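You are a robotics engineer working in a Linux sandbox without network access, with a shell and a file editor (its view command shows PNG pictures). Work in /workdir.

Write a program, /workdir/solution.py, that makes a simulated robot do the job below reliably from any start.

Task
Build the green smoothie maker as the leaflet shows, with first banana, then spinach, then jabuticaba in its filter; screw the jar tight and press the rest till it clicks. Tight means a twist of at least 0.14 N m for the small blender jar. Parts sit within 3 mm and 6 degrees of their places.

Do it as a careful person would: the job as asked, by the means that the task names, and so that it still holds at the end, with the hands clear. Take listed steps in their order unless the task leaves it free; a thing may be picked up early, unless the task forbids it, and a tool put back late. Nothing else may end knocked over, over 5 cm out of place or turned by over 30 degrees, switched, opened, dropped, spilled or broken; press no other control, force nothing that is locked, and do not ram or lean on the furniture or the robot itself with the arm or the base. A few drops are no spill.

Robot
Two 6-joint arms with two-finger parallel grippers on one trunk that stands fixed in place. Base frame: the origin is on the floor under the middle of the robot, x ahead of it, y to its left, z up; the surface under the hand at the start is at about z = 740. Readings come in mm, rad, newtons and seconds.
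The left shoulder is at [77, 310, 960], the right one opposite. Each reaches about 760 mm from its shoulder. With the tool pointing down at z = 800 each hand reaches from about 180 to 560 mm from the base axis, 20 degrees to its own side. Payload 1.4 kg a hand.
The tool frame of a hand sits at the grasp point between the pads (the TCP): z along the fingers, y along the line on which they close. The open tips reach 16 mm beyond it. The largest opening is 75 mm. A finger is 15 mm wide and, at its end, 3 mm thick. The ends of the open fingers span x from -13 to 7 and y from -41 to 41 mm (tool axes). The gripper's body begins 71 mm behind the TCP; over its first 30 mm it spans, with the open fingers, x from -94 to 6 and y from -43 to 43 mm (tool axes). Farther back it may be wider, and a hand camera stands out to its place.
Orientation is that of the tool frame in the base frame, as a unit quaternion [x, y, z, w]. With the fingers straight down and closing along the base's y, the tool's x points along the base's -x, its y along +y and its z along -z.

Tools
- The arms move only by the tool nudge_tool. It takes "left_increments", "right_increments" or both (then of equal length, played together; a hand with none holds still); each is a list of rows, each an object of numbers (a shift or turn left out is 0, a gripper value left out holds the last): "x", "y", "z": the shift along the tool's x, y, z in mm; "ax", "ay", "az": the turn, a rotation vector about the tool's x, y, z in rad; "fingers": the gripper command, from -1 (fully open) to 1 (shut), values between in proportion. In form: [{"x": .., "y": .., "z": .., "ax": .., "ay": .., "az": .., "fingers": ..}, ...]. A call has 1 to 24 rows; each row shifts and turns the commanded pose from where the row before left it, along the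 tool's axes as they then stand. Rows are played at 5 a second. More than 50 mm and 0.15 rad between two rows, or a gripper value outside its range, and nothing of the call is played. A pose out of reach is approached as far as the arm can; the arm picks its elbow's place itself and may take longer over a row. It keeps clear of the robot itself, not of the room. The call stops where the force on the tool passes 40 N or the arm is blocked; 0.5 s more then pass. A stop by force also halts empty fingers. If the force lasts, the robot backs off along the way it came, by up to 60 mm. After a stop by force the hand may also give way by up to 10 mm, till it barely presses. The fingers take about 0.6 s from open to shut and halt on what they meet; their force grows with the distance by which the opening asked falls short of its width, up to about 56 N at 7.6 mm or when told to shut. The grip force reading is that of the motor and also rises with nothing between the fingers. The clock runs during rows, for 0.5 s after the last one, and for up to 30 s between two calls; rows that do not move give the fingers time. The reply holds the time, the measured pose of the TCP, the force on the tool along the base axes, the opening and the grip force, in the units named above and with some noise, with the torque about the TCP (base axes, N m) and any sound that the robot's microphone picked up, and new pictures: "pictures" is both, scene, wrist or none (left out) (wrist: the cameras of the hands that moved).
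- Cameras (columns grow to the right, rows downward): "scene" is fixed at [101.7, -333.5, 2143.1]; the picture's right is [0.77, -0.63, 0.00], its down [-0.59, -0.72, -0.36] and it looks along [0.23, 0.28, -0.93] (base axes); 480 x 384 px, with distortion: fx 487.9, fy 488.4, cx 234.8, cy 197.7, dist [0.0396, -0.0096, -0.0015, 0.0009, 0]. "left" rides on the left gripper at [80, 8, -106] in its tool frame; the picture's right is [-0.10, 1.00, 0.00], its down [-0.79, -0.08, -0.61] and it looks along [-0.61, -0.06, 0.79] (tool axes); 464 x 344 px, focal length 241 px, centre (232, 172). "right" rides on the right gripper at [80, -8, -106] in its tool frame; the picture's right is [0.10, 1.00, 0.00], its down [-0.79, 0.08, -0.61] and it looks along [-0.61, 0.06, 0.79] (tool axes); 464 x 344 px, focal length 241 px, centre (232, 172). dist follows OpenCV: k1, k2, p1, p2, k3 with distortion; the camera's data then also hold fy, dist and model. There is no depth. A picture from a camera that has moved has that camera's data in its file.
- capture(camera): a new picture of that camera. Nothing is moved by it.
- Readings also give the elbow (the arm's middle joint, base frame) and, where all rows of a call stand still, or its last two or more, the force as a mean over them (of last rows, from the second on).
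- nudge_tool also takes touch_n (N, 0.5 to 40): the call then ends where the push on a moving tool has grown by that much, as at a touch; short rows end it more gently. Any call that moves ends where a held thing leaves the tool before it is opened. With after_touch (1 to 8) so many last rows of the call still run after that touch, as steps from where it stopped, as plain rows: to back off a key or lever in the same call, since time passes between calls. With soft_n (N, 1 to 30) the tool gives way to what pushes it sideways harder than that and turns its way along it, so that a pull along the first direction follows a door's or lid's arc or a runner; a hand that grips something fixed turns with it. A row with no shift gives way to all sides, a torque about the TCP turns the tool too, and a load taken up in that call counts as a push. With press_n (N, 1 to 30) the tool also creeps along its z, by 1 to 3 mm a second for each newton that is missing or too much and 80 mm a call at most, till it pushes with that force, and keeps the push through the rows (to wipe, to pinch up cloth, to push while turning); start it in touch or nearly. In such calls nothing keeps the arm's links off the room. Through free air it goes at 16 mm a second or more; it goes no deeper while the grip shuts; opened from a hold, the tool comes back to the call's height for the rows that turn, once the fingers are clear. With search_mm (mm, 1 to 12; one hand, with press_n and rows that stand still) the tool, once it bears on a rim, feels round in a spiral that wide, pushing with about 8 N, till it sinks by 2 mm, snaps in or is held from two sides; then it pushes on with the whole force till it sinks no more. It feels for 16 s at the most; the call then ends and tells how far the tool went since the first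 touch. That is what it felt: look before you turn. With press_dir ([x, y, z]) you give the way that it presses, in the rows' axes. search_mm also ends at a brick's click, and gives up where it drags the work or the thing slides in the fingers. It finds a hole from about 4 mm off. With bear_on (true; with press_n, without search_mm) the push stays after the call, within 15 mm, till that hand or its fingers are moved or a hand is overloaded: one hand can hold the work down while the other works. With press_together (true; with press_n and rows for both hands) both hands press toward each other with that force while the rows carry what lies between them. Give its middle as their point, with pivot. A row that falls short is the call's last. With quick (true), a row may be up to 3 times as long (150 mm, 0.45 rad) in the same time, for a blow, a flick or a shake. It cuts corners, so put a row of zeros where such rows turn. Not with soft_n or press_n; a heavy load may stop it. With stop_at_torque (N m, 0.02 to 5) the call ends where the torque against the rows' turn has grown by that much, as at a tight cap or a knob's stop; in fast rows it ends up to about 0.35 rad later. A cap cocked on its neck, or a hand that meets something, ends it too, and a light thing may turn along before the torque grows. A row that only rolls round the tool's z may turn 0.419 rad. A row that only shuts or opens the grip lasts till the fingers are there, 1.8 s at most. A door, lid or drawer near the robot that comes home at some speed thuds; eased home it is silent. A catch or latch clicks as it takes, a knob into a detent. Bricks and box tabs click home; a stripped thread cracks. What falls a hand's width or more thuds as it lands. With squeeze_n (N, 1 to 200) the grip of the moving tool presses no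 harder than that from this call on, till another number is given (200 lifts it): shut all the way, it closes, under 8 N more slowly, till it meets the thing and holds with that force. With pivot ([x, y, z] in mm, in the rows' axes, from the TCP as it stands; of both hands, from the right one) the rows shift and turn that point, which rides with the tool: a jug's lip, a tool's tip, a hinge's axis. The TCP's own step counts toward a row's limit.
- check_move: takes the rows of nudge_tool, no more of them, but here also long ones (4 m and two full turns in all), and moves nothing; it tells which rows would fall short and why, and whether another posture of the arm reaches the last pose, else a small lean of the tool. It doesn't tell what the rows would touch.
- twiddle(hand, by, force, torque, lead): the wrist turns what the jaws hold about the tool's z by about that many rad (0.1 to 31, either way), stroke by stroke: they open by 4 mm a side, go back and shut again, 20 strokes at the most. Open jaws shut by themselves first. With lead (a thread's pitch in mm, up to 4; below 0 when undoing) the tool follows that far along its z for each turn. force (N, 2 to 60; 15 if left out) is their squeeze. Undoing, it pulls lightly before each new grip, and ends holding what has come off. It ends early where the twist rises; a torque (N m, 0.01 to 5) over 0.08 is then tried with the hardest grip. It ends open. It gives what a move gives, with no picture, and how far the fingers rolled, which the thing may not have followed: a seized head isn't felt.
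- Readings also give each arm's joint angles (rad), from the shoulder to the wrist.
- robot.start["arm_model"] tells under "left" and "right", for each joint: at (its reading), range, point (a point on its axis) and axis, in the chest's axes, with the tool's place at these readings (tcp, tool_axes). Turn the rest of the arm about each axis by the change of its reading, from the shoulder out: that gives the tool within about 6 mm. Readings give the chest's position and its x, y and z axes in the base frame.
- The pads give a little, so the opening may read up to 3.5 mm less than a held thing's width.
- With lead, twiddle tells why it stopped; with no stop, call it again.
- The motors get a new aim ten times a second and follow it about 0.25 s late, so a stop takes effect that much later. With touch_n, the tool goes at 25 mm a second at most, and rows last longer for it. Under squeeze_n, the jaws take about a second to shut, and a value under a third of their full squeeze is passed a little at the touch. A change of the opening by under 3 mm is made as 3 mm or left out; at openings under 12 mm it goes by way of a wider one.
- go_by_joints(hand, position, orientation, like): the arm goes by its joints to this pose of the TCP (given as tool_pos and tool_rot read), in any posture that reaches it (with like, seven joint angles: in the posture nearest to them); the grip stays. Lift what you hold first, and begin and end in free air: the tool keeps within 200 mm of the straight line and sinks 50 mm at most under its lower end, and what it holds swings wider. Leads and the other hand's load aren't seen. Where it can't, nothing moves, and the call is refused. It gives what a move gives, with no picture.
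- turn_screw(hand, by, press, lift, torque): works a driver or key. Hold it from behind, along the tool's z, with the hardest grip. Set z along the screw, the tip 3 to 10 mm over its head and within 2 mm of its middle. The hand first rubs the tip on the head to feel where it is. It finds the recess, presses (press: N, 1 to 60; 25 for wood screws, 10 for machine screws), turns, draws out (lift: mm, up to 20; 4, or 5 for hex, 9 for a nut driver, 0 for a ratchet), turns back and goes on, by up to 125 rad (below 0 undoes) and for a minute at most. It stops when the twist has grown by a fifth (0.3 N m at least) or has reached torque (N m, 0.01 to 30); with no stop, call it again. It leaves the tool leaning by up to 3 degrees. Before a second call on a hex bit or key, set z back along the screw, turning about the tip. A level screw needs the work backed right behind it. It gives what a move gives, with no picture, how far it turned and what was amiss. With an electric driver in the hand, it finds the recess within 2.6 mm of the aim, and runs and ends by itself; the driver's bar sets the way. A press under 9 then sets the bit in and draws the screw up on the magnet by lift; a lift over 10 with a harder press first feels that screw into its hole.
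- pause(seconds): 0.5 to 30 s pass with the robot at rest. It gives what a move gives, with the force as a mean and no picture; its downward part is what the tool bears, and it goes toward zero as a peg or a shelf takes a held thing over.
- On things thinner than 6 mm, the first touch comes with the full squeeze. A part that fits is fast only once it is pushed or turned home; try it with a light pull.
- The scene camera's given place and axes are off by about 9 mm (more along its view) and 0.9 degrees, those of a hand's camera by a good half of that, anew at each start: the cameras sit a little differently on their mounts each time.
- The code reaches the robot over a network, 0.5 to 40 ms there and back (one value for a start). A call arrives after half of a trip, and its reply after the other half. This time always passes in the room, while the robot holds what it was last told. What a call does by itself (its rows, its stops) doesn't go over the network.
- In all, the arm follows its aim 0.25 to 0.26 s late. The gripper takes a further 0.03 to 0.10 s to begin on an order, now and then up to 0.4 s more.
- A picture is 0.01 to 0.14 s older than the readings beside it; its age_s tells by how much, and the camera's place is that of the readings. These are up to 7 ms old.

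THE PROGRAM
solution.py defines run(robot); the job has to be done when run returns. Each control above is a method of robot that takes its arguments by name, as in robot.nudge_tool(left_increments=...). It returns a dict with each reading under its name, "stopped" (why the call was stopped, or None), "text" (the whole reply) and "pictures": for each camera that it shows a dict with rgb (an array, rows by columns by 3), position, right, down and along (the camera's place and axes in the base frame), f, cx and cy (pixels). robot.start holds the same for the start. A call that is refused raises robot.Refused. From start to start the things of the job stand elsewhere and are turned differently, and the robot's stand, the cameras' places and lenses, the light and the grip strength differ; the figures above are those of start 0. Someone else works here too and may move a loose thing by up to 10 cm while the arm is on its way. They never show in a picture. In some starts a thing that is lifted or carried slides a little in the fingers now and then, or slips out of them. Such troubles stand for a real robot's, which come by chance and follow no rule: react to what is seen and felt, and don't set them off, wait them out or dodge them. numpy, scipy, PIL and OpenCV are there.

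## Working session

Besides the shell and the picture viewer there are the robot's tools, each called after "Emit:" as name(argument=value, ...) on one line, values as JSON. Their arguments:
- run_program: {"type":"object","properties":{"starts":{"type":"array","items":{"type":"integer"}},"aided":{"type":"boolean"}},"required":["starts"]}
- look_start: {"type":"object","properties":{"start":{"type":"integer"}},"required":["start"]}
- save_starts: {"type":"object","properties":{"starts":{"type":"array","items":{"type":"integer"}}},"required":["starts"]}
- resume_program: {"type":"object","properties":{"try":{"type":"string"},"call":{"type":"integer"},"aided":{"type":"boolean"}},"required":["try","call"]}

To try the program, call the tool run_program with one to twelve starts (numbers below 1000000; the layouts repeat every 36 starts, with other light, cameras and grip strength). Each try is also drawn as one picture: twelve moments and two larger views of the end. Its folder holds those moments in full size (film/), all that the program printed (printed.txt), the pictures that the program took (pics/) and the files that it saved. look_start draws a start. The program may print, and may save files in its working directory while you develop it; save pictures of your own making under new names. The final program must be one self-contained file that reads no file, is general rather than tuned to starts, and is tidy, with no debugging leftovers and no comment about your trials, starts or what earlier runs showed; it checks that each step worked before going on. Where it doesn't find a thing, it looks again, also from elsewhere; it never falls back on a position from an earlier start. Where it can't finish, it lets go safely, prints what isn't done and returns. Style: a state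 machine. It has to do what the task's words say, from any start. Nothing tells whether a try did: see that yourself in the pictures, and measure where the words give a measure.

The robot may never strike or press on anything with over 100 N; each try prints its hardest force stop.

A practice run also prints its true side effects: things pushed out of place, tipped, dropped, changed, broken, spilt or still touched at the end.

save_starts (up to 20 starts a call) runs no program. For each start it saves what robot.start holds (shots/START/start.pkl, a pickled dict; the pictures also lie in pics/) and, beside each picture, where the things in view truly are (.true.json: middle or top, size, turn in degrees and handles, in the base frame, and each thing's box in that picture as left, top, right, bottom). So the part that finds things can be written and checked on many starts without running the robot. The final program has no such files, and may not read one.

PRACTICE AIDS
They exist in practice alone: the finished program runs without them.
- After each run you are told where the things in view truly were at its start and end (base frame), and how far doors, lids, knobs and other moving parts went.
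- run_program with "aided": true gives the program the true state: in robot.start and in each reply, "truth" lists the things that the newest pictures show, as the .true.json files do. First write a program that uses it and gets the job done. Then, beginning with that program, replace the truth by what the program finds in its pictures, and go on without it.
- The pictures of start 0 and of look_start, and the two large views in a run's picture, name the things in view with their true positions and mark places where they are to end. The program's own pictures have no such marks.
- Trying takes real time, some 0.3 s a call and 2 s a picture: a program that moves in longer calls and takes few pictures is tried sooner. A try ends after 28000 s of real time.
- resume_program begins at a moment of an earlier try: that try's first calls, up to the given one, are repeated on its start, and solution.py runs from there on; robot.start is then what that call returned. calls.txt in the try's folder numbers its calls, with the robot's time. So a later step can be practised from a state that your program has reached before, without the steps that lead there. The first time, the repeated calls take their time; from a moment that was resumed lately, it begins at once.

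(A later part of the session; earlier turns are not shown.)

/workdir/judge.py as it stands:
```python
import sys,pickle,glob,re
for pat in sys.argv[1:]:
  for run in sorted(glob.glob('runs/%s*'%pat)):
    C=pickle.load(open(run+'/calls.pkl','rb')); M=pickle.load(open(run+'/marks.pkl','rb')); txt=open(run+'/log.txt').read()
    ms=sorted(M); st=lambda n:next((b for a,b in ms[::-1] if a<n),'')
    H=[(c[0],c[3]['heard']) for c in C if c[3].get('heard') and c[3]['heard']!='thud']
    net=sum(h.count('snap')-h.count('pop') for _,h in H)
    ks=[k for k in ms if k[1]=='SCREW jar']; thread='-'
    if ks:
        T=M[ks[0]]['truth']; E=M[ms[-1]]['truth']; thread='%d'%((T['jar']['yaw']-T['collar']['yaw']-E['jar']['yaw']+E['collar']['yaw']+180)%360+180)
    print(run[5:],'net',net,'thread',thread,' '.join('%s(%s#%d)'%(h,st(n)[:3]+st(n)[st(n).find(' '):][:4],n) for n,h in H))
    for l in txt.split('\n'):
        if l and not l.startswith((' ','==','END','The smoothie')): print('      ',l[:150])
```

Emit:
run_program(starts=[2889,2880,2888,2184,2883,724,726,728,1460,2186,389,392], aided=true)

```text
start 2889: the program ran to its end; ended at 46 s after 28 calls; force stops 0; side effects: none; picture: runs/067_start2889/film.png
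truly, at the start (base frame, mm): green motor base middle [571.0, -9.0, 793.0], turned -71.0 degrees; jar pad middle [443.0, 379.0, 758.0], turned -92.0 degrees; impeller plate middle [334.0, 357.0, 759.0], turned -92.0 degrees; gasket middle [438.0, 244.0, 757.0], turned -92.0 degrees; filter tube middle [463.0, -388.0, 817.0], turned -95.0 degrees; banana chunk middle [354.0, -208.0, 768.0], turned -95.0 degrees; frozen spinach ball middle [346.0, -292.0, 764.0], turned -95.0 degrees; frozen jabuticaba middle [339.0, -377.0, 763.0], turned -95.0 degrees; drive clutch middle [323.0, 223.0, 756.0], turned -92.0 degrees; jar collar middle [551.0, 375.0, 769.0], turned -92.0 degrees; small blender jar middle [554.0, -270.0, 823.0], turned -95.0 degrees; black jar lid middle [546.0, 240.0, 761.0], turned -92.0 degrees; filler cap middle [558.0, -397.0, 762.0], turned -95.0 degrees; grey draining board middle [441.0, 309.0, 747.0], turned -92.0 degrees; beige fruit board middle [451.0, -302.0, 746.0], turned -95.0 degrees
truly, at the end (base frame, mm): green motor base middle [571.0, -9.0, 793.0], turned -71.0 degrees; jar pad middle [443.0, 379.0, 758.0], turned -92.0 degrees; impeller plate middle [334.0, 357.0, 759.0], turned -92.0 degrees; gasket middle [438.0, 244.0, 757.0], turned -92.0 degrees; filter tube middle [463.0, -388.0, 817.0], turned -95.0 degrees; banana chunk middle [354.0, -208.0, 768.0], turned -95.0 degrees; frozen spinach ball middle [346.0, -292.0, 764.0], turned -95.0 degrees; drive clutch middle [323.0, 223.0, 756.0], turned -92.0 degrees; jar collar middle [551.0, 375.0, 769.0], turned -92.0 degrees; small blender jar middle [554.0, -270.0, 823.0], turned -95.0 degrees; black jar lid middle [546.0, 240.0, 761.0], turned -92.0 degrees; filler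 cap middle [558.0, -397.0, 762.0], turned -95.0 degrees; grey draining board middle [441.0, 309.0, 747.0], turned -92.0 degrees; beige fruit board middle [451.0, -302.0, 746.0], turned -95.0 degrees

start 2880: the program ran to its end; ended at 1305 s after 812 calls; force stops 0; side effects: none; picture: runs/067_start2880/film.png
truly, at the start (base frame, mm): green motor base middle [550.0, 0.0, 793.0], turned -57.0 degrees; jar pad middle [435.0, 355.0, 758.0], turned -92.0 degrees; impeller plate middle [326.0, 335.0, 759.0], turned -92.0 degrees; gasket middle [430.0, 221.0, 757.0], turned -92.0 degrees; filter tube middle [471.0, -379.0, 817.0], turned -85.0 degrees; banana chunk middle [331.0, -221.0, 768.0], turned -85.0 degrees; frozen spinach ball middle [339.0, -306.0, 764.0], turned -85.0 degrees; frozen jabuticaba middle [346.0, -390.0, 763.0], turned -85.0 degrees; drive clutch middle [314.0, 200.0, 756.0], turned -92.0 degrees; jar collar middle [543.0, 351.0, 769.0], turned -92.0 degrees; small blender jar middle [539.0, -247.0, 823.0], turned -85.0 degrees; black jar lid middle [537.0, 216.0, 761.0], turned -92.0 degrees; filler cap middle [566.0, -371.0, 762.0], turned -85.0 degrees; grey draining board middle [432.0, 286.0, 747.0], turned -92.0 degrees; beige fruit board middle [443.0, -296.0, 746.0], turned -85.0 degrees
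truly, at the end (base frame, mm): green motor base middle [550.0, 0.0, 793.0], turned -57.0 degrees; gasket middle [553.0, 3.0, 860.0], turned -109.0 degrees; filter tube middle [554.0, 2.0, 928.0], turned -42.0 degrees; banana chunk middle [554.0, 3.0, 896.0], turned -69.0 degrees; frozen spinach ball middle [554.0, 1.0, 931.0], turned -52.0 degrees; frozen jabuticaba middle [553.0, 4.0, 959.0], turned -36.0 degrees; jar collar middle [553.0, 2.0, 859.0], turned -135.0 degrees; small blender jar middle [563.0, -14.0, 938.0], turned -60.0 degrees; black jar lid middle [553.0, 2.0, 1018.0], turned -113.0 degrees; filler cap middle [553.0, 2.0, 1034.0], turned -46.0 degrees; grey draining board middle [432.0, 286.0, 747.0], turned -92.0 degrees; beige fruit board middle [443.0, -296.0, 746.0], turned -85.0 degrees

start 2888: the program ran to its end; ended at 1230 s after 778 calls; force stops 0; side effects: none; picture: runs/067_start2888/film.png
truly, at the start (base frame, mm): green motor base middle [532.0, 25.0, 793.0], turned -71.0 degrees; jar pad middle [431.0, 358.0, 758.0], turned -87.0 degrees; impeller plate middle [325.0, 327.0, 759.0], turned -87.0 degrees; gasket middle [438.0, 223.0, 757.0], turned -87.0 degrees; filter tube middle [484.0, -384.0, 817.0], turned -89.0 degrees; banana chunk middle [357.0, -216.0, 768.0], turned -89.0 degrees; frozen spinach ball middle [358.0, -301.0, 764.0], turned -89.0 degrees; frozen jabuticaba middle [359.0, -386.0, 763.0], turned -89.0 degrees; drive clutch middle [325.0, 192.0, 756.0], turned -87.0 degrees; jar collar middle [539.0, 364.0, 769.0], turned -87.0 degrees; small blender jar middle [563.0, -258.0, 823.0], turned -89.0 degrees; black jar lid middle [546.0, 229.0, 761.0], turned -87.0 degrees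; filler cap middle [579.0, -384.0, 762.0], turned -89.0 degrees; grey draining board middle [435.0, 288.0, 747.0], turned -87.0 degrees; beige fruit board middle [463.0, -300.0, 746.0], turned -89.0 degrees
truly, at the end (base frame, mm): green motor base middle [532.0, 25.0, 793.0], turned -71.0 degrees; gasket middle [535.0, 28.0, 860.0], turned -111.0 degrees; filter tube middle [534.0, 27.0, 928.0], turned -45.0 degrees; banana chunk middle [534.0, 27.0, 896.0], turned -71.0 degrees; frozen spinach ball middle [533.0, 26.0, 931.0], turned -54.0 degrees; frozen jabuticaba middle [534.0, 30.0, 959.0], turned -38.0 degrees; jar collar middle [535.0, 27.0, 859.0], turned -141.0 degrees; small blender jar middle [542.0, 8.0, 938.0], turned -71.0 degrees; black jar lid middle [535.0, 26.0, 1018.0], turned -108.0 degrees; filler cap middle [535.0, 26.0, 1034.0], turned -45.0 degrees; grey draining board middle [435.0, 289.0, 747.0], turned -87.0 degrees; beige fruit board middle [463.0, -300.0, 746.0], turned -89.0 degrees

start 2184: the program ran to its end; ended at 1346 s after 855 calls; force stops 0; side effects: none; picture: runs/067_start2184/film.png
truly, at the start (base frame, mm): green motor base middle [514.0, -8.0, 793.0], turned -127.0 degrees; jar pad middle [442.0, 355.0, 758.0], turned -89.0 degrees; impeller plate middle [334.0, 329.0, 759.0], turned -89.0 degrees; gasket middle [444.0, 220.0, 757.0], turned -89.0 degrees; filter tube middle [476.0, -370.0, 817.0], turned -87.0 degrees; banana chunk middle [342.0, -207.0, 768.0], turned -87.0 degrees; frozen spinach ball middle [347.0, -292.0, 764.0], turned -87.0 degrees; frozen jabuticaba middle [351.0, -376.0, 763.0], turned -87.0 degrees; drive clutch middle [329.0, 193.0, 756.0], turned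 -89.0 degrees; jar collar middle [550.0, 356.0, 769.0], turned -89.0 degrees; small blender jar middle [549.0, -240.0, 823.0], turned -87.0 degrees; black jar lid middle [552.0, 221.0, 761.0], turned -89.0 degrees; filler cap middle [571.0, -365.0, 762.0], turned -87.0 degrees; beige fruit board middle [452.0, -286.0, 746.0], turned -87.0 degrees; grey draining board middle [443.0, 285.0, 747.0], turned -89.0 degrees
truly, at the end (base frame, mm): green motor base middle [514.0, -8.0, 793.0], turned -127.0 degrees; impeller plate middle [517.0, -9.0, 865.0], turned -139.0 degrees; gasket middle [518.0, -9.0, 860.0], turned -121.0 degrees; filter tube middle [519.0, -10.0, 928.0], turned -46.0 degrees; banana chunk middle [518.0, -11.0, 896.0], turned -71.0 degrees; frozen spinach ball middle [520.0, -10.0, 931.0], turned -56.0 degrees; frozen jabuticaba middle [516.0, -11.0, 959.0], turned -41.0 degrees; jar collar middle [517.0, -10.0, 859.0], turned -135.0 degrees; small blender jar middle [506.0, -26.0, 938.0], turned -125.0 degrees; black jar lid middle [517.0, -10.0, 1018.0], turned -115.0 degrees; filler cap middle [517.0, -10.0, 1034.0], turned -47.0 degrees; grey draining board middle [443.0, 285.0, 747.0], turned -89.0 degrees; beige fruit board middle [452.0, -286.0, 746.0], turned -87.0 degrees

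start 2883: the program ran to its end; ended at 1257 s after 802 calls; force stops 0; side effects: none; picture: runs/067_start2883/film.png
truly, at the start (base frame, mm): green motor base middle [531.0, 16.0, 793.0], turned -80.0 degrees; jar pad middle [443.0, 336.0, 758.0], turned -88.0 degrees; impeller plate middle [336.0, 308.0, 759.0], turned -88.0 degrees; gasket middle [447.0, 201.0, 757.0], turned -88.0 degrees; filter tube middle [452.0, -372.0, 817.0], turned -95.0 degrees; banana chunk middle [343.0, -192.0, 768.0], turned -95.0 degrees; frozen spinach ball middle [335.0, -277.0, 764.0], turned -95.0 degrees; frozen jabuticaba middle [328.0, -361.0, 763.0], turned -95.0 degrees; drive clutch middle [333.0, 173.0, 756.0], turned -88.0 degrees; jar collar middle [551.0, 339.0, 769.0], turned -88.0 degrees; small blender jar middle [543.0, -254.0, 823.0], turned -95.0 degrees; black jar lid middle [555.0, 204.0, 761.0], turned -88.0 degrees; filler cap middle [547.0, -381.0, 762.0], turned -95.0 degrees; beige fruit board middle [440.0, -286.0, 746.0], turned -95.0 degrees; grey draining board middle [445.0, 266.0, 747.0], turned -88.0 degrees
truly, at the end (base frame, mm): green motor base middle [531.0, 16.0, 793.0], turned -80.0 degrees; impeller plate middle [535.0, 18.0, 865.0], turned -127.0 degrees; gasket middle [535.0, 18.0, 860.0], turned -112.0 degrees; filter tube middle [534.0, 17.0, 928.0], turned -51.0 degrees; banana chunk middle [535.0, 17.0, 896.0], turned -84.0 degrees; frozen spinach ball middle [534.0, 15.0, 931.0], turned -65.0 degrees; frozen jabuticaba middle [535.0, 19.0, 959.0], turned -47.0 degrees; jar collar middle [535.0, 17.0, 859.0], turned -126.0 degrees; small blender jar middle [538.0, -2.0, 938.0], turned -81.0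 degrees; black jar lid middle [535.0, 17.0, 1018.0], turned -108.0 degrees; filler cap middle [535.0, 17.0, 1034.0], turned -52.0 degrees; grey draining board middle [446.0, 267.0, 747.0], turned -88.0 degrees; beige fruit board middle [440.0, -286.0, 746.0], turned -95.0 degrees

start 724: the program ran to its end; ended at 1422 s after 898 calls; force stops 0; side effects: none; picture: runs/067_start724/film.png
truly, at the start (base frame, mm): green motor base middle [546.0, 10.0, 793.0], turned -61.0 degrees; jar pad middle [430.0, 335.0, 758.0], turned -88.0 degrees; impeller plate middle [323.0, 306.0, 759.0], turned -88.0 degrees; gasket middle [435.0, 200.0, 757.0], turned -88.0 degrees; filter tube middle [472.0, -399.0, 817.0], turned -86.0 degrees; banana chunk middle [335.0, -238.0, 768.0], turned -86.0 degrees; frozen spinach ball middle [341.0, -323.0, 764.0], turned -86.0 degrees; frozen jabuticaba middle [347.0, -408.0, 763.0], turned -86.0 degrees; drive clutch middle [321.0, 171.0, 756.0], turned -88.0 degrees; jar collar middle [538.0, 339.0, 769.0], turned -88.0 degrees; small blender jar middle [543.0, -268.0, 823.0], turned -86.0 degrees; black jar lid middle [543.0, 204.0, 761.0], turned -88.0 degrees; filler cap middle [567.0, -393.0, 762.0], turned -86.0 degrees; beige fruit board middle [446.0, -316.0, 746.0], turned -86.0 degrees; grey draining board middle [433.0, 265.0, 747.0], turned -88.0 degrees
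truly, at the end (base frame, mm): green motor base middle [546.0, 10.0, 793.0], turned -62.0 degrees; gasket middle [548.0, 13.0, 860.0], turned -107.0 degrees; filter tube middle [548.0, 12.0, 928.0], turned -42.0 degrees; banana chunk middle [546.0, 11.0, 896.0], turned -80.0 degrees; frozen spinach ball middle [549.0, 13.0, 931.0], turned -51.0 degrees; frozen jabuticaba middle [549.0, 13.0, 959.0], turned -34.0 degrees; jar collar middle [549.0, 12.0, 859.0], turned -127.0 degrees; small blender jar middle [560.0, -4.0, 938.0], turned -57.0 degrees; black jar lid middle [549.0, 12.0, 1018.0], turned -107.0 degrees; filler cap middle [549.0, 12.0, 1034.0], turned -44.0 degrees; grey draining board middle [433.0, 266.0, 747.0], turned -88.0 degrees; beige fruit board middle [446.0, -316.0, 746.0], turned -86.0 degrees

start 726: the program ran to its end; ended at 1344 s after 849 calls; force stops 0; side effects: none; picture: runs/067_start726/film.png
truly, at the start (base frame, mm): green motor base middle [548.0, -24.0, 793.0], turned -82.0 degrees; jar pad middle [464.0, 385.0, 758.0], turned -93.0 degrees; impeller plate middle [355.0, 365.0, 759.0], turned -93.0 degrees; gasket middle [457.0, 250.0, 757.0], turned -93.0 degrees; filter tube middle [475.0, -368.0, 817.0], turned -84.0 degrees; banana chunk middle [334.0, -211.0, 768.0], turned -84.0 degrees; frozen spinach ball middle [343.0, -296.0, 764.0], turned -84.0 degrees; frozen jabuticaba middle [351.0, -380.0, 763.0], turned -84.0 degrees; drive clutch middle [341.0, 231.0, 756.0], turned -93.0 degrees; jar collar middle [572.0, 380.0, 769.0], turned -93.0 degrees; small blender jar middle [543.0, -235.0, 823.0], turned -84.0 degrees; black jar lid middle [565.0, 245.0, 761.0], turned -93.0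 degrees; filler cap middle [570.0, -358.0, 762.0], turned -84.0 degrees; grey draining board middle [461.0, 315.0, 747.0], turned -93.0 degrees; beige fruit board middle [447.0, -285.0, 746.0], turned -84.0 degrees
truly, at the end (base frame, mm): green motor base middle [548.0, -24.0, 793.0], turned -82.0 degrees; impeller plate middle [553.0, -23.0, 865.0], turned -148.0 degrees; gasket middle [552.0, -23.0, 860.0], turned -124.0 degrees; filter tube middle [552.0, -22.0, 928.0], turned -46.0 degrees; banana chunk middle [552.0, -24.0, 896.0], turned -73.0 degrees; frozen spinach ball middle [553.0, -21.0, 931.0], turned -56.0 degrees; frozen jabuticaba middle [551.0, -25.0, 959.0], turned -42.0 degrees; jar collar middle [552.0, -23.0, 859.0], turned -139.0 degrees; small blender jar middle [555.0, -42.0, 938.0], turned -83.0 degrees; black jar lid middle [552.0, -23.0, 1018.0], turned -119.0 degrees; filler cap middle [552.0, -23.0, 1034.0], turned -47.0 degrees; beige fruit board middle [447.0, -285.0, 746.0], turned -84.0 degrees; grey draining board middle [461.0, 315.0, 747.0], turned -93.0 degrees

start 728: the program ran to its end; ended at 1227 s after 773 calls; force stops 0; side effects: none; picture: runs/067_start728/film.png
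truly, at the start (base frame, mm): green motor base middle [532.0, 25.0, 793.0], turned -71.0 degrees; jar pad middle [431.0, 358.0, 758.0], turned -87.0 degrees; impeller plate middle [325.0, 327.0, 759.0], turned -87.0 degrees; gasket middle [438.0, 223.0, 757.0], turned -87.0 degrees; filter tube middle [484.0, -384.0, 817.0], turned -89.0 degrees; banana chunk middle [357.0, -216.0, 768.0], turned -89.0 degrees; frozen spinach ball middle [358.0, -301.0, 764.0], turned -89.0 degrees; frozen jabuticaba middle [359.0, -386.0, 763.0], turned -89.0 degrees; drive clutch middle [325.0, 192.0, 756.0], turned -87.0 degrees; jar collar middle [539.0, 364.0, 769.0], turned -87.0 degrees; small blender jar middle [563.0, -258.0, 823.0], turned -89.0 degrees; black jar lid middle [546.0, 229.0, 761.0], turned -87.0 degrees; filler cap middle [579.0, -384.0, 762.0], turned -89.0 degrees; grey draining board middle [435.0, 288.0, 747.0], turned -87.0 degrees; beige fruit board middle [463.0, -300.0, 746.0], turned -89.0 degrees
truly, at the end (base frame, mm): green motor base middle [532.0, 25.0, 793.0], turned -71.0 degrees; impeller plate middle [536.0, 27.0, 865.0], turned -135.0 degrees; gasket middle [535.0, 27.0, 860.0], turned -115.0 degrees; filter tube middle [534.0, 26.0, 928.0], turned -44.0 degrees; banana chunk middle [533.0, 25.0, 896.0], turned -68.0 degrees; frozen spinach ball middle [534.0, 27.0, 931.0], turned -56.0 degrees; frozen jabuticaba middle [533.0, 23.0, 959.0], turned -42.0 degrees; jar collar middle [536.0, 26.0, 859.0], turned -130.0 degrees; small blender jar middle [541.0, 8.0, 938.0], turned -74.0 degrees; black jar lid middle [536.0, 26.0, 1018.0], turned -109.0 degrees; filler cap middle [536.0, 26.0, 1034.0], turned -45.0 degrees; grey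 draining board middle [435.0, 289.0, 747.0], turned -87.0 degrees; beige fruit board middle [463.0, -300.0, 746.0], turned -89.0 degrees

start 1460: the program ran to its end; ended at 1323 s after 829 calls; force stops 0; side effects: none; picture: runs/067_start1460/film.png
truly, at the start (base frame, mm): green motor base middle [576.0, 33.0, 793.0], turned -90.0 degrees; jar pad middle [438.0, 354.0, 758.0], turned -85.0 degrees; impeller plate middle [332.0, 320.0, 759.0], turned -85.0 degrees; gasket middle [448.0, 219.0, 757.0], turned -85.0 degrees; filter tube middle [483.0, -398.0, 817.0], turned -87.0 degrees; banana chunk middle [349.0, -234.0, 768.0], turned -87.0 degrees; frozen spinach ball middle [354.0, -319.0, 764.0], turned -87.0 degrees; frozen jabuticaba middle [358.0, -404.0, 763.0], turned -87.0 degrees; drive clutch middle [336.0, 185.0, 756.0], turned -85.0 degrees; jar collar middle [545.0, 363.0, 769.0], turned -85.0 degrees; small blender jar middle [557.0, -268.0, 823.0], turned -87.0 degrees; black jar lid middle [556.0, 228.0, 761.0], turned -85.0 degrees; filler cap middle [578.0, -392.0, 762.0], turned -87.0 degrees; grey draining board middle [443.0, 284.0, 747.0], turned -85.0 degrees; beige fruit board middle [459.0, -314.0, 746.0], turned -87.0 degrees
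truly, at the end (base frame, mm): green motor base middle [576.0, 33.0, 793.0], turned -91.0 degrees; impeller plate middle [581.0, 34.0, 865.0], turned -134.0 degrees; gasket middle [580.0, 34.0, 860.0], turned -112.0 degrees; filter tube middle [580.0, 35.0, 928.0], turned -42.0 degrees; banana chunk middle [580.0, 34.0, 896.0], turned -95.0 degrees; frozen spinach ball middle [579.0, 37.0, 931.0], turned -53.0 degrees; frozen jabuticaba middle [583.0, 35.0, 959.0], turned -34.0 degrees; jar collar middle [580.0, 33.0, 859.0], turned -129.0 degrees; small blender jar middle [579.0, 14.0, 938.0], turned -94.0 degrees; black jar lid middle [580.0, 33.0, 1018.0], turned -105.0 degrees; filler cap middle [580.0, 33.0, 1034.0], turned -44.0 degrees; grey draining board middle [443.0, 285.0, 747.0], turned -85.0 degrees; beige fruit board middle [459.0, -314.0, 746.0], turned -87.0 degrees

start 2186: the program ran to its end; ended at 1415 s after 903 calls; force stops 0; side effects: none; picture: runs/067_start2186/film.png
truly, at the start (base frame, mm): green motor base middle [535.0, -1.0, 793.0], turned -127.0 degrees; jar pad middle [438.0, 346.0, 758.0], turned -91.0 degrees; impeller plate middle [330.0, 322.0, 759.0], turned -91.0 degrees; gasket middle [436.0, 211.0, 757.0], turned -91.0 degrees; filter tube middle [460.0, -386.0, 817.0], turned -92.0 degrees; banana chunk middle [343.0, -211.0, 768.0], turned -92.0 degrees; frozen spinach ball middle [339.0, -296.0, 764.0], turned -92.0 degrees; frozen jabuticaba middle [335.0, -381.0, 763.0], turned -92.0 degrees; drive clutch middle [321.0, 187.0, 756.0], turned -91.0 degrees; jar collar middle [546.0, 344.0, 769.0], turned -91.0 degrees; small blender jar middle [546.0, -264.0, 823.0], turned -92.0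 degrees; black jar lid middle [544.0, 209.0, 761.0], turned -91.0 degrees; filler cap middle [555.0, -390.0, 762.0], turned -92.0 degrees; beige fruit board middle [444.0, -301.0, 746.0], turned -92.0 degrees; grey draining board middle [437.0, 276.0, 747.0], turned -91.0 degrees
truly, at the end (base frame, mm): green motor base middle [535.0, -1.0, 793.0], turned -128.0 degrees; impeller plate middle [538.0, -3.0, 865.0], turned -143.0 degrees; gasket middle [537.0, -3.0, 860.0], turned -126.0 degrees; filter tube middle [536.0, -2.0, 928.0], turned -48.0 degrees; banana chunk middle [537.0, -3.0, 896.0], turned -78.0 degrees; frozen spinach ball middle [535.0, -1.0, 931.0], turned -62.0 degrees; frozen jabuticaba middle [537.0, -4.0, 959.0], turned -43.0 degrees; jar collar middle [538.0, -4.0, 859.0], turned -132.0 degrees; small blender jar middle [526.0, -19.0, 938.0], turned -128.0 degrees; black jar lid middle [538.0, -4.0, 1018.0], turned -112.0 degrees; filler cap middle [538.0, -4.0, 1034.0], turned -49.0 degrees; grey draining board middle [437.0, 276.0, 747.0], turned -91.0 degrees; beige fruit board middle [444.0, -301.0, 746.0], turned -92.0 degrees

start 389: the program ran to its end; ended at 1529 s after 953 calls; force stops 0; side effects: none; picture: runs/067_start389/film.png
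truly, at the start (base frame, mm): green motor base middle [555.0, -4.0, 793.0], turned -100.0 degrees; jar pad middle [443.0, 390.0, 758.0], turned -86.0 degrees; impeller plate middle [337.0, 358.0, 759.0], turned -86.0 degrees; gasket middle [452.0, 255.0, 757.0], turned -86.0 degrees; filter tube middle [471.0, -397.0, 817.0], turned -85.0 degrees; banana chunk middle [332.0, -238.0, 768.0], turned -85.0 degrees; frozen spinach ball middle [339.0, -323.0, 764.0], turned -85.0 degrees; frozen jabuticaba middle [347.0, -408.0, 763.0], turned -85.0 degrees; drive clutch middle [338.0, 223.0, 756.0], turned -86.0 degrees; jar collar middle [551.0, 397.0, 769.0], turned -86.0 degrees; small blender jar middle [540.0, -265.0, 823.0], turned -85.0 degrees; black jar lid middle [559.0, 262.0, 761.0], turned -86.0 degrees; filler cap middle [566.0, -389.0, 762.0], turned -85.0 degrees; grey draining board middle [447.0, 320.0, 747.0], turned -86.0 degrees; beige fruit board middle [444.0, -314.0, 746.0], turned -85.0 degrees
truly, at the end (base frame, mm): green motor base middle [555.0, -4.0, 793.0], turned -100.0 degrees; gasket middle [559.0, -4.0, 860.0], turned -118.0 degrees; filter tube middle [559.0, -5.0, 928.0], turned -41.0 degrees; banana chunk middle [559.0, -5.0, 896.0], turned -68.0 degrees; frozen spinach ball middle [558.0, -5.0, 931.0], turned -51.0 degrees; frozen jabuticaba middle [561.0, -3.0, 959.0], turned -34.0 degrees; jar collar middle [559.0, -5.0, 859.0], turned -131.0 degrees; small blender jar middle [556.0, -24.0, 938.0], turned -100.0 degrees; black jar lid middle [559.0, -5.0, 1018.0], turned -113.0 degrees; filler cap middle [559.0, -5.0, 1034.0], turned -44.0 degrees; grey draining board middle [447.0, 320.0, 747.0], turned -86.0 degrees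; beige fruit board middle [444.0, -314.0, 746.0], turned -85.0 degrees

start 392: the program ran to its end; ended at 1258 s after 790 calls; force stops 0; side effects: none; picture: runs/067_start392/film.png
truly, at the start (base frame, mm): green motor base middle [558.0, 31.0, 793.0], turned -82.0 degrees; jar pad middle [466.0, 363.0, 758.0], turned -93.0 degrees; impeller plate middle [357.0, 343.0, 759.0], turned -93.0 degrees; gasket middle [460.0, 228.0, 757.0], turned -93.0 degrees; filter tube middle [457.0, -391.0, 817.0], turned -98.0 degrees; banana chunk middle [358.0, -205.0, 768.0], turned -98.0 degrees; frozen spinach ball middle [345.0, -289.0, 764.0], turned -98.0 degrees; frozen jabuticaba middle [333.0, -373.0, 763.0], turned -98.0 degrees; drive clutch middle [344.0, 208.0, 756.0], turned -93.0 degrees; jar collar middle [574.0, 358.0, 769.0], turned -93.0 degrees; small blender jar middle [554.0, -278.0, 823.0], turned -98.0 degrees; black jar lid middle [568.0, 224.0, 761.0], turned -93.0 degrees; filler cap middle [551.0, -405.0, 762.0], turned -98.0 degrees; beige fruit board middle [449.0, -304.0, 746.0], turned -98.0 degrees; grey draining board middle [463.0, 293.0, 747.0], turned -93.0 degrees
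truly, at the end (base frame, mm): green motor base middle [558.0, 31.0, 793.0], turned -82.0 degrees; gasket middle [562.0, 32.0, 860.0], turned -123.0 degrees; filter tube middle [560.0, 31.0, 928.0], turned -52.0 degrees; banana chunk middle [561.0, 32.0, 896.0], turned -83.0 degrees; frozen spinach ball middle [561.0, 33.0, 931.0], turned -66.0 degrees; frozen jabuticaba middle [561.0, 34.0, 959.0], turned -49.0 degrees; jar collar middle [562.0, 32.0, 859.0], turned -137.0 degrees; small blender jar middle [563.0, 12.0, 938.0], turned -86.0 degrees; black jar lid middle [562.0, 32.0, 1018.0], turned -112.0 degrees; filler cap middle [562.0, 32.0, 1034.0], turned -51.0 degrees; beige fruit board middle [449.0, -304.0, 746.0], turned -98.0 degrees; grey draining board middle [463.0, 293.0, 747.0], turned -93.0 degrees
```

```bash
cd /workdir; grep -v "^ final" runs/067_start2889/log.txt | cut -c1-170 | tail -40; python3 judge.py 067 2>&1 | grep -v "TRUTH moved gasket" | cut -c1-190 | grep -v "^067_start2889" | head -30
```

```text
 look9 #28 r: base 0.64(11)
Traceback (most recent call last):
 File "solution.py", line 2015, in run
  else: job.run()
     ~~~~~~~^^
 File "solution.py", line 1193, in run
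  self.state = getattr(self, self.state.name.lower())()
         ~~~~~~~~~~~~~~~~~~~~~~~~~~~~~~~~~~~~~~^^
 File "solution.py", line 1928, in <lambda>
  f=getattr(cls,name); setattr(cls,name,lambda *a,**k: g(f,*a,**k))
                             ~^^^^^^^^^^
 File "solution.py", line 1994, in state
  s=f(job)
 File "solution.py", line 1331, in survey
  self.look_for([self.parts[name] for name in SEARCH_ORDER if not self.parts[name].found], rounds, 0.7)
  ~~~~~~~~~~~~~^^^^^^^^^^^^^^^^^^^^^^^^^^^^^^^^^^^^^^^^^^^^^^^^^^^^^^^^^^^^^^^^^^^^^^^^^^^^^^^^^^^^^^^^
 File "solution.py", line 1289, in look_for
  parts = [part for part in parts if not self.belief.search(views, part, height_doubt)]
                      ~~~~~~~~~~~~~~~~~~^^^^^^^^^^^^^^^^^^^^^^^^^^^
 File "solution.py", line 1928, in <lambda>
  f=getattr(cls,name); setattr(cls,name,lambda *a,**k: g(f,*a,**k))
                             ~^^^^^^^^^^
 File "solution.py", line 1960, in _
  ok=f(B,views,part,h)
 File "solution.py", line 769, in search
  finds.append(([self.evidence(view, part) for view in views], place))
          ~~~~~~~~~~~~~^^^^^^^^^^^^
 File "solution.py", line 756, in evidence
  tinted = view.picture.tinted(points - 2.5 * across, part.shape.colour) if sighting.share else 0
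       ~~~~~~~~~~~~~~~~~~~^^^^^^^^^^^^^^^^^^^^^^^^^^^^^^^^^^^^^^^^^^
 File "solution.py", line 344, in tinted
  values, (low, high) = sample(self.logs, spots[None])[0] - grey, np.transpose(TINTS[colour])
             ~~~~~~^^^^^^^^^^^^^^^^^^^^^^^^
 File "solution.py", line 271, in sample
  return cv2.remap(image, spots[..., 0], spots[..., 1], cv2.INTER_LINEAR, borderMode=cv2.BORDER_REPLICATE)
      ~~~~~~~~~^^^^^^^^^^^^^^^^^^^^^^^^^^^^^^^^^^^^^^^^^^^^^^^^^^^^^^^^^^^^^^^^^^^^^^^^^^^^^^^^^^^^^^^^
cv2.error: OpenCV(4.12.0) /io/opencv/modules/imgproc/src/imgwarp.cpp:1703: error: (-215:Assertion failed) !_map1.empty() in function 'remap'


END t46 calls 28 looks 10 real 128 cpu 22
067_start1460 net 4 thread 361 snap(INS clu#84) snap(TAM col#200) pop(SCR jar#372) snap(TIG jar#454) snap(INS lid#753) snap(INS cap#820)
067_start2184 net 4 thread 361 snap(INS clu#63) snap(TAM col#210) pop(SCR jar#423) snap(TIG jar#510) snap(INS lid#802) snap(INS cap#845)
       grasp: the left arm fell short: stopped in row 8 (left hand): the held thing left the tool; the commanded pose is now the measured one
067_start2186 net 4 thread 360 snap(INS clu#73) snap(TAM col#196) pop(INS jar#390) snap(TIG jar#495) snap(INS lid#823) snap(INS cap#893)
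067_start2880 net 4 thread 360 snap(INS clu#83) snap(TAM col#217) pop(SCR jar#394) snap(TIG jar#482) snap(INS lid#766) snap(INS cap#802)
067_start2883 net 4 thread 360 snap(INS clu#65) snap(TAM col#153) pop(INS jar#330) snap(TIG jar#430) snap(INS lid#744) snap(INS cap#792)
067_start2888 net 4 thread 359 snap(INS clu#75) snap(TAM col#230) pop(SCR jar#400) snap(TIG jar#485) snap(INS lid#717) snap(INS cap#768)
       !! TRUTH moved collar [539. 364. 748.] -> [508. 363. 748.] tilt 0 yaw -87.0
       grasp: the collar is not where it was
       Traceback (most recent call last):
       cv2.error: OpenCV(4.12.0) /io/opencv/modules/imgproc/src/imgwarp.cpp:1703: error: (-215:Assertion failed) !_map1.empty() in function 'remap'
067_start389 net 4 thread 360 snap(INS clu#61) snap(TAM col#183) pop(SCR jar#453) snap(TIG jar#544) snap(INS lid#870) snap(INS cap#943)
       locate: the impeller is not where it was
067_start392 net 4 thread 359 snap(INS clu#81) snap(TAM col#189) pop(INS jar#335) snap(TIG jar#438) snap(INS lid#685) snap(INS cap#780)
       locate: the cap is not where it was
067_start724 net 4 thread 359 snap(INS clu#95) snap(TAM col#253) pop(SCR jar#461) snap(TIG jar#548) snap(INS lid#833) snap(INS cap#887)
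       grasp: the left arm fell short: row 3 (row 3: the arm would meet the robot's body; short by 5.0 mm and 0.0 rad)
067_start726 net 4 thread 363 snap(INS clu#89) snap(TAM col#186) pop(SCR jar#421) snap(TIG jar#508) snap, pop(INS lid#751) snap(REF lid#769) snap(INS cap#839)
       !! TRUTH moved jar [541. -216.1 748. ] -> [497.3 -221.1 748. ] tilt 0 yaw -85.0
       grasp: the jar is not where it was
067_start728 net 4 thread 359 snap(INS clu#87) snap(TAM col#183) pop(SCR jar#362) snap(TIG jar#444) snap(INS lid#710) snap(INS cap#763)
```

```bash
cd /workdir && cat build.sh && wc -l src/*.py && grep -n "sample(\|def sample\|def match\|nearest_edges\|darkening\|remap" src/*.py
```

```text
#!/bin/bash
# build.sh [extra files...] -> solution.py (dev build when extras are given)
cd /workdir; cat src/[a-z]_*.py "$@" > solution.py; cat src/[a-z]_*.py > core.py; python3 -m py_compile solution.py
  140 src/a_geometry.py
  104 src/b_shapes.py
  182 src/c_vision.py
  366 src/d_belief.py
  284 src/e_arm.py
  787 src/f_job.py
 1863 total
src/c_vision.py:25:def sample(image, spots):
src/c_vision.py:27:    return cv2.remap(image, spots[..., 0], spots[..., 1], cv2.INTER_LINEAR, borderMode=cv2.BORDER_REPLICATE)
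src/c_vision.py:100:        values, (low, high) = sample(self.logs, spots[None])[0] - grey, np.transpose(TINTS[colour])
src/c_vision.py:104:    def darkening(self, earlier, points):
src/c_vision.py:107:        return sample(drop, self.project(points)[None]).mean() - np.median(drop[:200])
src/c_vision.py:121:    def match(self, spots, normals, outward, colour):
src/c_vision.py:125:        total = 0.5 * ((sample(self.field(None), spots) * doubled).sum(2) * shown).sum(1)
src/c_vision.py:127:            along = (sample(self.field(colour), spots[:, outward]) * normals[outward]).sum(2)
src/c_vision.py:132:    def nearest_edges(self, spots, normals, outward, colour, reach):
src/c_vision.py:139:            return sum(sign * sample(image, line + k * beside - sign * span * normals[:, None])
src/c_vision.py:143:        level = sample(self.rgb, line).mean(2)
src/c_vision.py:169:    steps = sample(light, spots + 2 * normals) - sample(light, spots - 2 * normals)
src/c_vision.py:176:        strength = sample(light, line + 0.5 * normals[:, None]) - sample(light, line - 0.5 * normals[:, None])
src/d_belief.py:272:            offsets, clear = picture.nearest_edges(picture.project(points), normals, outward, shape.colour, reach)
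src/f_job.py:497:        return view.picture.darkening(before, carry(inverse(view.camera), points)) > 0.05
```

```bash
cd /workdir && cat src/c_vision.py
```

```text
# ---------------------------------------------------------------- pictures

# One finger's outline as its camera sees it: tool x, distance from the gripping face, tool z.
FINGER = np.array([(-47.1, 1.4, -38), (-31.7, 0.8, -18), (-14.5, -0.2, 2), (-2.8, -0.3, 14.5), (6.9, 0, 15.2),
                   (7.5, 2.3, 15), (7.9, 4.7, 0), (7.9, 6.9, -12), (8.3, 10.5, -22), (8.4, 18, -40)])
FINGER_ROOT = np.array([(8, 28, -66), (8, -2, -66), (-70, -2, -66)])
PALM = np.array([(8, -70, -57), (8, 70, -57), (8, 70, -100), (8, -70, -100)])
BODY = np.array(list(product((8, -80), (-45, 45), (-66, -170))))

# Weights on log(red / green), log(blue / green) and log(brightness): a clear border of the colour is a step of 1.
HUES = {"black": (0, 0, -2.5), "blue": (-2, 2, 0), "red": (2.5, 0, 0), "orange": (2, -2, 0), "yellow": (-5, -7, 0),
        "green": (-3, -2, -0.5), "purple": (2.5, 2.5, -0.5), "white": (-7, 7, 0), "glass": (-9, 9, 0),
        "bare": (2.5, 0, 0)}

# The ranges of the same three values within each colour, the first two counted from the grey of the gripper.
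TINTS = {"black": ((-0.35, 0.15), (-0.25, 0.25), (0, 4.45)), "blue": ((-0.8, -0.2), (0.25, 0.9), (0, 6)),
         "red": ((0.6, 1.3), (-0.35, 0.25), (0, 6)), "orange": ((0.3, 0.7), (-1.1, -0.4), (0, 6)),
         "yellow": ((-0.08, 0.22), (-0.6, -0.22), (4.2, 6)), "green": ((-0.5, -0.13), (-0.8, -0.3), (0, 4.6)),
         "purple": ((0.13, 0.45), (0, 0.35), (0, 4.5)), "white": ((-0.2, 0.12), (-0.17, 0.25), (4.3, 6)),
         "metal": ((-0.2, 0.12), (-0.17, 0.25), (4.2, 6)), "glass": ((-0.15, 0.1), (-0.22, 0.1), (4.5, 6))}


def sample(image, spots):
    spots = spots.astype(np.float32)
    return cv2.remap(image, spots[..., 0], spots[..., 1], cv2.INTER_LINEAR, borderMode=cv2.BORDER_REPLICATE)


def blurred(image, width):
    return cv2.GaussianBlur(image, (0, 0), width)


def gradient(image):
    return [cv2.Sobel(image, cv2.CV_32F, 1 - k, k) / 8 for k in (0, 1)]


def peak_offsets(steps, strength, score):
    """Per row, where the strength peaks at the best-scored step, between the steps."""
    rows, best = np.arange(len(score)), score[:, 1:-1].argmax(1) + 1
    before, at, after = (strength[rows, best + k] for k in (-1, 0, 1))
    between = np.clip(0.5 * (before - after) / np.minimum(before - 2 * at + after, -1e-6), -0.5, 0.5)
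    return steps[best] + between * (steps[1] - steps[0]), best


class Picture:
    """A hand camera's picture, prepared for finding edges. Points are given in the camera's frame."""

    def __init__(self, data):
        self.focal, self.centre = data["f"], np.array([data["cx"], data["cy"]])
        axes = Rotation.from_matrix(np.array([data["right"], data["down"], data["along"]]).T).as_matrix()
        self.given_pose = pose_of(axes, data["position"])
        self.rgb = blurred(data["rgb"].astype(np.float32), 0.6)
        self.rgb *= 120 / np.percentile(self.rgb[:200].mean(2), 70)
        logs = np.log(blurred(self.rgb, 0.7) + 8)
        self.logs = np.dstack([logs[..., 0] - logs[..., 1], logs[..., 2] - logs[..., 1], logs.max(2)])
        self.covered = np.zeros(self.rgb.shape[:2], bool)
        self.fields = {}

    def project(self, points):
        return points[..., :2] / np.maximum(points[..., 2:], 1) * self.focal + self.centre

    def normals(self, points, across):
        """The ways across the edges, in the picture."""
        rays = unit(points)
        return unit((across - rays * (across * rays).sum(1, keepdims=True))[:, :2])

    def slopes(self, points, normals, about=0):
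        """How each point's picture moves along its normal with a shift, and with a turn about a point."""
        push = np.c_[normals, -(normals * points[:, :2]).sum(1) / points[:, 2]] * self.focal / points[:, 2:]
        return np.c_[push, np.cross(points - about, push)]

    def shows(self, spots):
        """Which spots lie in the picture and beside the gripper."""
        height, width = self.covered.shape
        column, row = np.clip(spots[..., 0], 0, width - 1), np.clip(spots[..., 1], 0, height - 1)
        inside = (column > 2) & (column < width - 3) & (row > 2) & (row < height - 3)
        return inside & ~self.covered[row.astype(int), column.astype(int)]

    def cover_gripper(self, pose, opening, body):
        """Leaves out what a gripper at this pose before the camera hides."""
        mask = np.zeros(self.covered.shape, np.uint8)
        pieces = [body]
        for sign in (1, -1):
            for piece in (FINGER[1:8], np.vstack([FINGER[[0, 1, 7, 8, 9]], FINGER_ROOT])):
                pieces.append((piece + (0, opening / 2, 0)) * (1, sign, 1))
        for piece in pieces:
            corners = carry(pose, piece)
            if corners[:, 2].min() > 15:
                cv2.fillConvexPoly(mask, cv2.convexHull(self.project(corners).round().astype(np.int32)), 1)
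        self.covered |= cv2.dilate(mask, np.ones((7, 7), np.uint8)) > 0

    def hue(self, colour):
        return self.logs @ np.float32(HUES[colour])

    def tinted(self, points, colour):
        """The share of the points that have about this colour, among those that the picture shows."""
        spots = self.project(points)
        grey = np.median(self.logs[-22:, 180:290], (0, 1)) * (1, 1, 0)
        values, (low, high) = sample(self.logs, spots[None])[0] - grey, np.transpose(TINTS[colour])
        shown = self.shows(spots)
        return ((values > low - 0.04) & (values < high + 0.04)).all(1)[shown].sum() / max(shown.sum(), 1)

    def darkening(self, earlier, points):
        """By what share the blue light from these points has dropped since an earlier picture from the same place."""
        drop = np.log((earlier.rgb[..., 2] + 8) / (self.rgb[..., 2] + 8))
        return sample(drop, self.project(points)[None]).mean() - np.median(drop[:200])

    def field(self, colour):
        """Per pixel, the way out of the colour; without a colour, the way across any edge, at twice its angle."""
        if colour not in self.fields:
            if colour:
                field = -3.2 * np.dstack(gradient(blurred(self.hue(colour), 0.7)))
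            else:
                right, down = gradient(np.sqrt(self.rgb + 4))
                field = np.dstack([(right ** 2 - down ** 2).sum(2), 2 * (right * down).sum(2)]) / 0.15
            field = field / np.sqrt(0.25 + (field ** 2).sum(2, keepdims=True))
            self.fields[colour] = blurred(field * ~self.covered[..., None], 0.9)
        return self.fields[colour]

    def match(self, spots, normals, outward, colour):
        """How well edges with these normals lie at each set of spots, from 0 to about 1."""
        doubled = np.c_[normals[:, 0] ** 2 - normals[:, 1] ** 2, 2 * normals[:, 0] * normals[:, 1]]
        shown = self.shows(spots)
        total = 0.5 * ((sample(self.field(None), spots) * doubled).sum(2) * shown).sum(1)
        if outward.any():
            along = (sample(self.field(colour), spots[:, outward]) * normals[outward]).sum(2)
            total += (along * shown[:, outward]).sum(1)
        weights = 0.5 + outward
        return total / (0.7 * shown @ weights + 0.3 * weights.sum())

    def nearest_edges(self, spots, normals, outward, colour, reach):
        """How far along its normal from each spot an edge lies, and how clear that edge is (0 to 1)."""
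        steps = np.arange(-reach - 0.5, reach + 0.6, 0.5)
        line = spots[:, None] + normals[:, None] * steps[:, None]
        beside = np.c_[-normals[:, 1], normals[:, 0]][:, None]

        def step_in(image, span):
            return sum(sign * sample(image, line + k * beside - sign * span * normals[:, None])
                       for k in (-1, 0, 1) for sign in (1, -1)) / 3

        strength = np.linalg.norm(step_in(self.rgb, 0.6), axis=-1) / 12
        level = sample(self.rgb, line).mean(2)
        clear = np.clip((strength * np.sqrt(120 / (level + 10)) - 0.25) / 0.6, 0, 1)
        score = np.tanh(strength / 1.5)
        if outward.any():
            fall = step_in(self.hue(colour), 2.5 if colour == "glass" else 1.5)[outward]
            if colour == "glass":
                strength[outward], clear[outward], score[outward] = fall, 1, 1
            least = 0.6 if colour == "white" else 0
            clear[outward] *= np.clip((fall - 0.15) / 0.35, least, 1)
            score[outward] *= np.maximum(np.tanh(fall), least)
        clear *= (strength >= np.roll(strength, 1, 1)) & (strength > np.roll(strength, -1, 1))
        offsets, best = peak_offsets(steps, strength, score * (clear > 0) * np.exp(-0.5 * (steps / (0.7 * reach)) ** 2))
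        return offsets, clear[np.arange(len(best)), best]


def fit_mount(pictures, mount, opening):
    """Where the camera truly sits on the tool, from the open fingers' outlines."""
    share = (np.arange(7)[:, None, None] + 0.5) / 7
    along = np.tile(np.diff(FINGER, axis=0), (7, 1))
    points = (FINGER[:-1] + share * np.diff(FINGER, axis=0)).reshape(-1, 3) + (0, opening / 2, 0)
    points = carry(inverse(mount), np.vstack([points, points * (1, -1, 1)]))
    along = np.vstack([along, -along * (1, -1, 1)]) @ mount[:3, :3]
    lens, light = pictures[0], np.mean([np.sqrt(p.rgb.mean(2) + 4) for p in pictures], 0)
    normals = lens.normals(points, np.cross(along, points))
    shifts = np.array(list(product(np.arange(-15, 15.1, 1.5), repeat=3)))
    spots = lens.project(points + shifts[:, None])
    steps = sample(light, spots + 2 * normals) - sample(light, spots - 2 * normals)
    error = np.r_[shifts[np.minimum(steps, 2.5).sum(1).argmax()], 0, 0, 0]
    prior = np.diag(1 / np.r_[[4.0] * 3, [0.008] * 3] ** 2)
    for reach in (4, 3, 3, 2, 2, 1.5):
        moved = carry(pose_of(turn(error[3:]), error[:3]), points)
        normals, steps = lens.normals(moved, np.cross(along, moved)), np.arange(-reach - 0.5, reach + 0.6, 0.5)
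        line = lens.project(moved)[:, None] + normals[:, None] * steps[:, None]
        strength = sample(light, line + 0.5 * normals[:, None]) - sample(light, line - 0.5 * normals[:, None])
        offsets, _ = peak_offsets(steps, strength, strength)
        weights = (strength.max(1) > 0.25) / (1 + (4 * offsets / reach) ** 2)
        slopes = lens.slopes(moved, normals)
        weighted = slopes.T * weights / 0.5
        error += np.linalg.solve(weighted @ slopes + prior, weighted @ offsets - prior @ error)
    return mount @ inverse(pose_of(turn(error[3:]), error[:3]))
```

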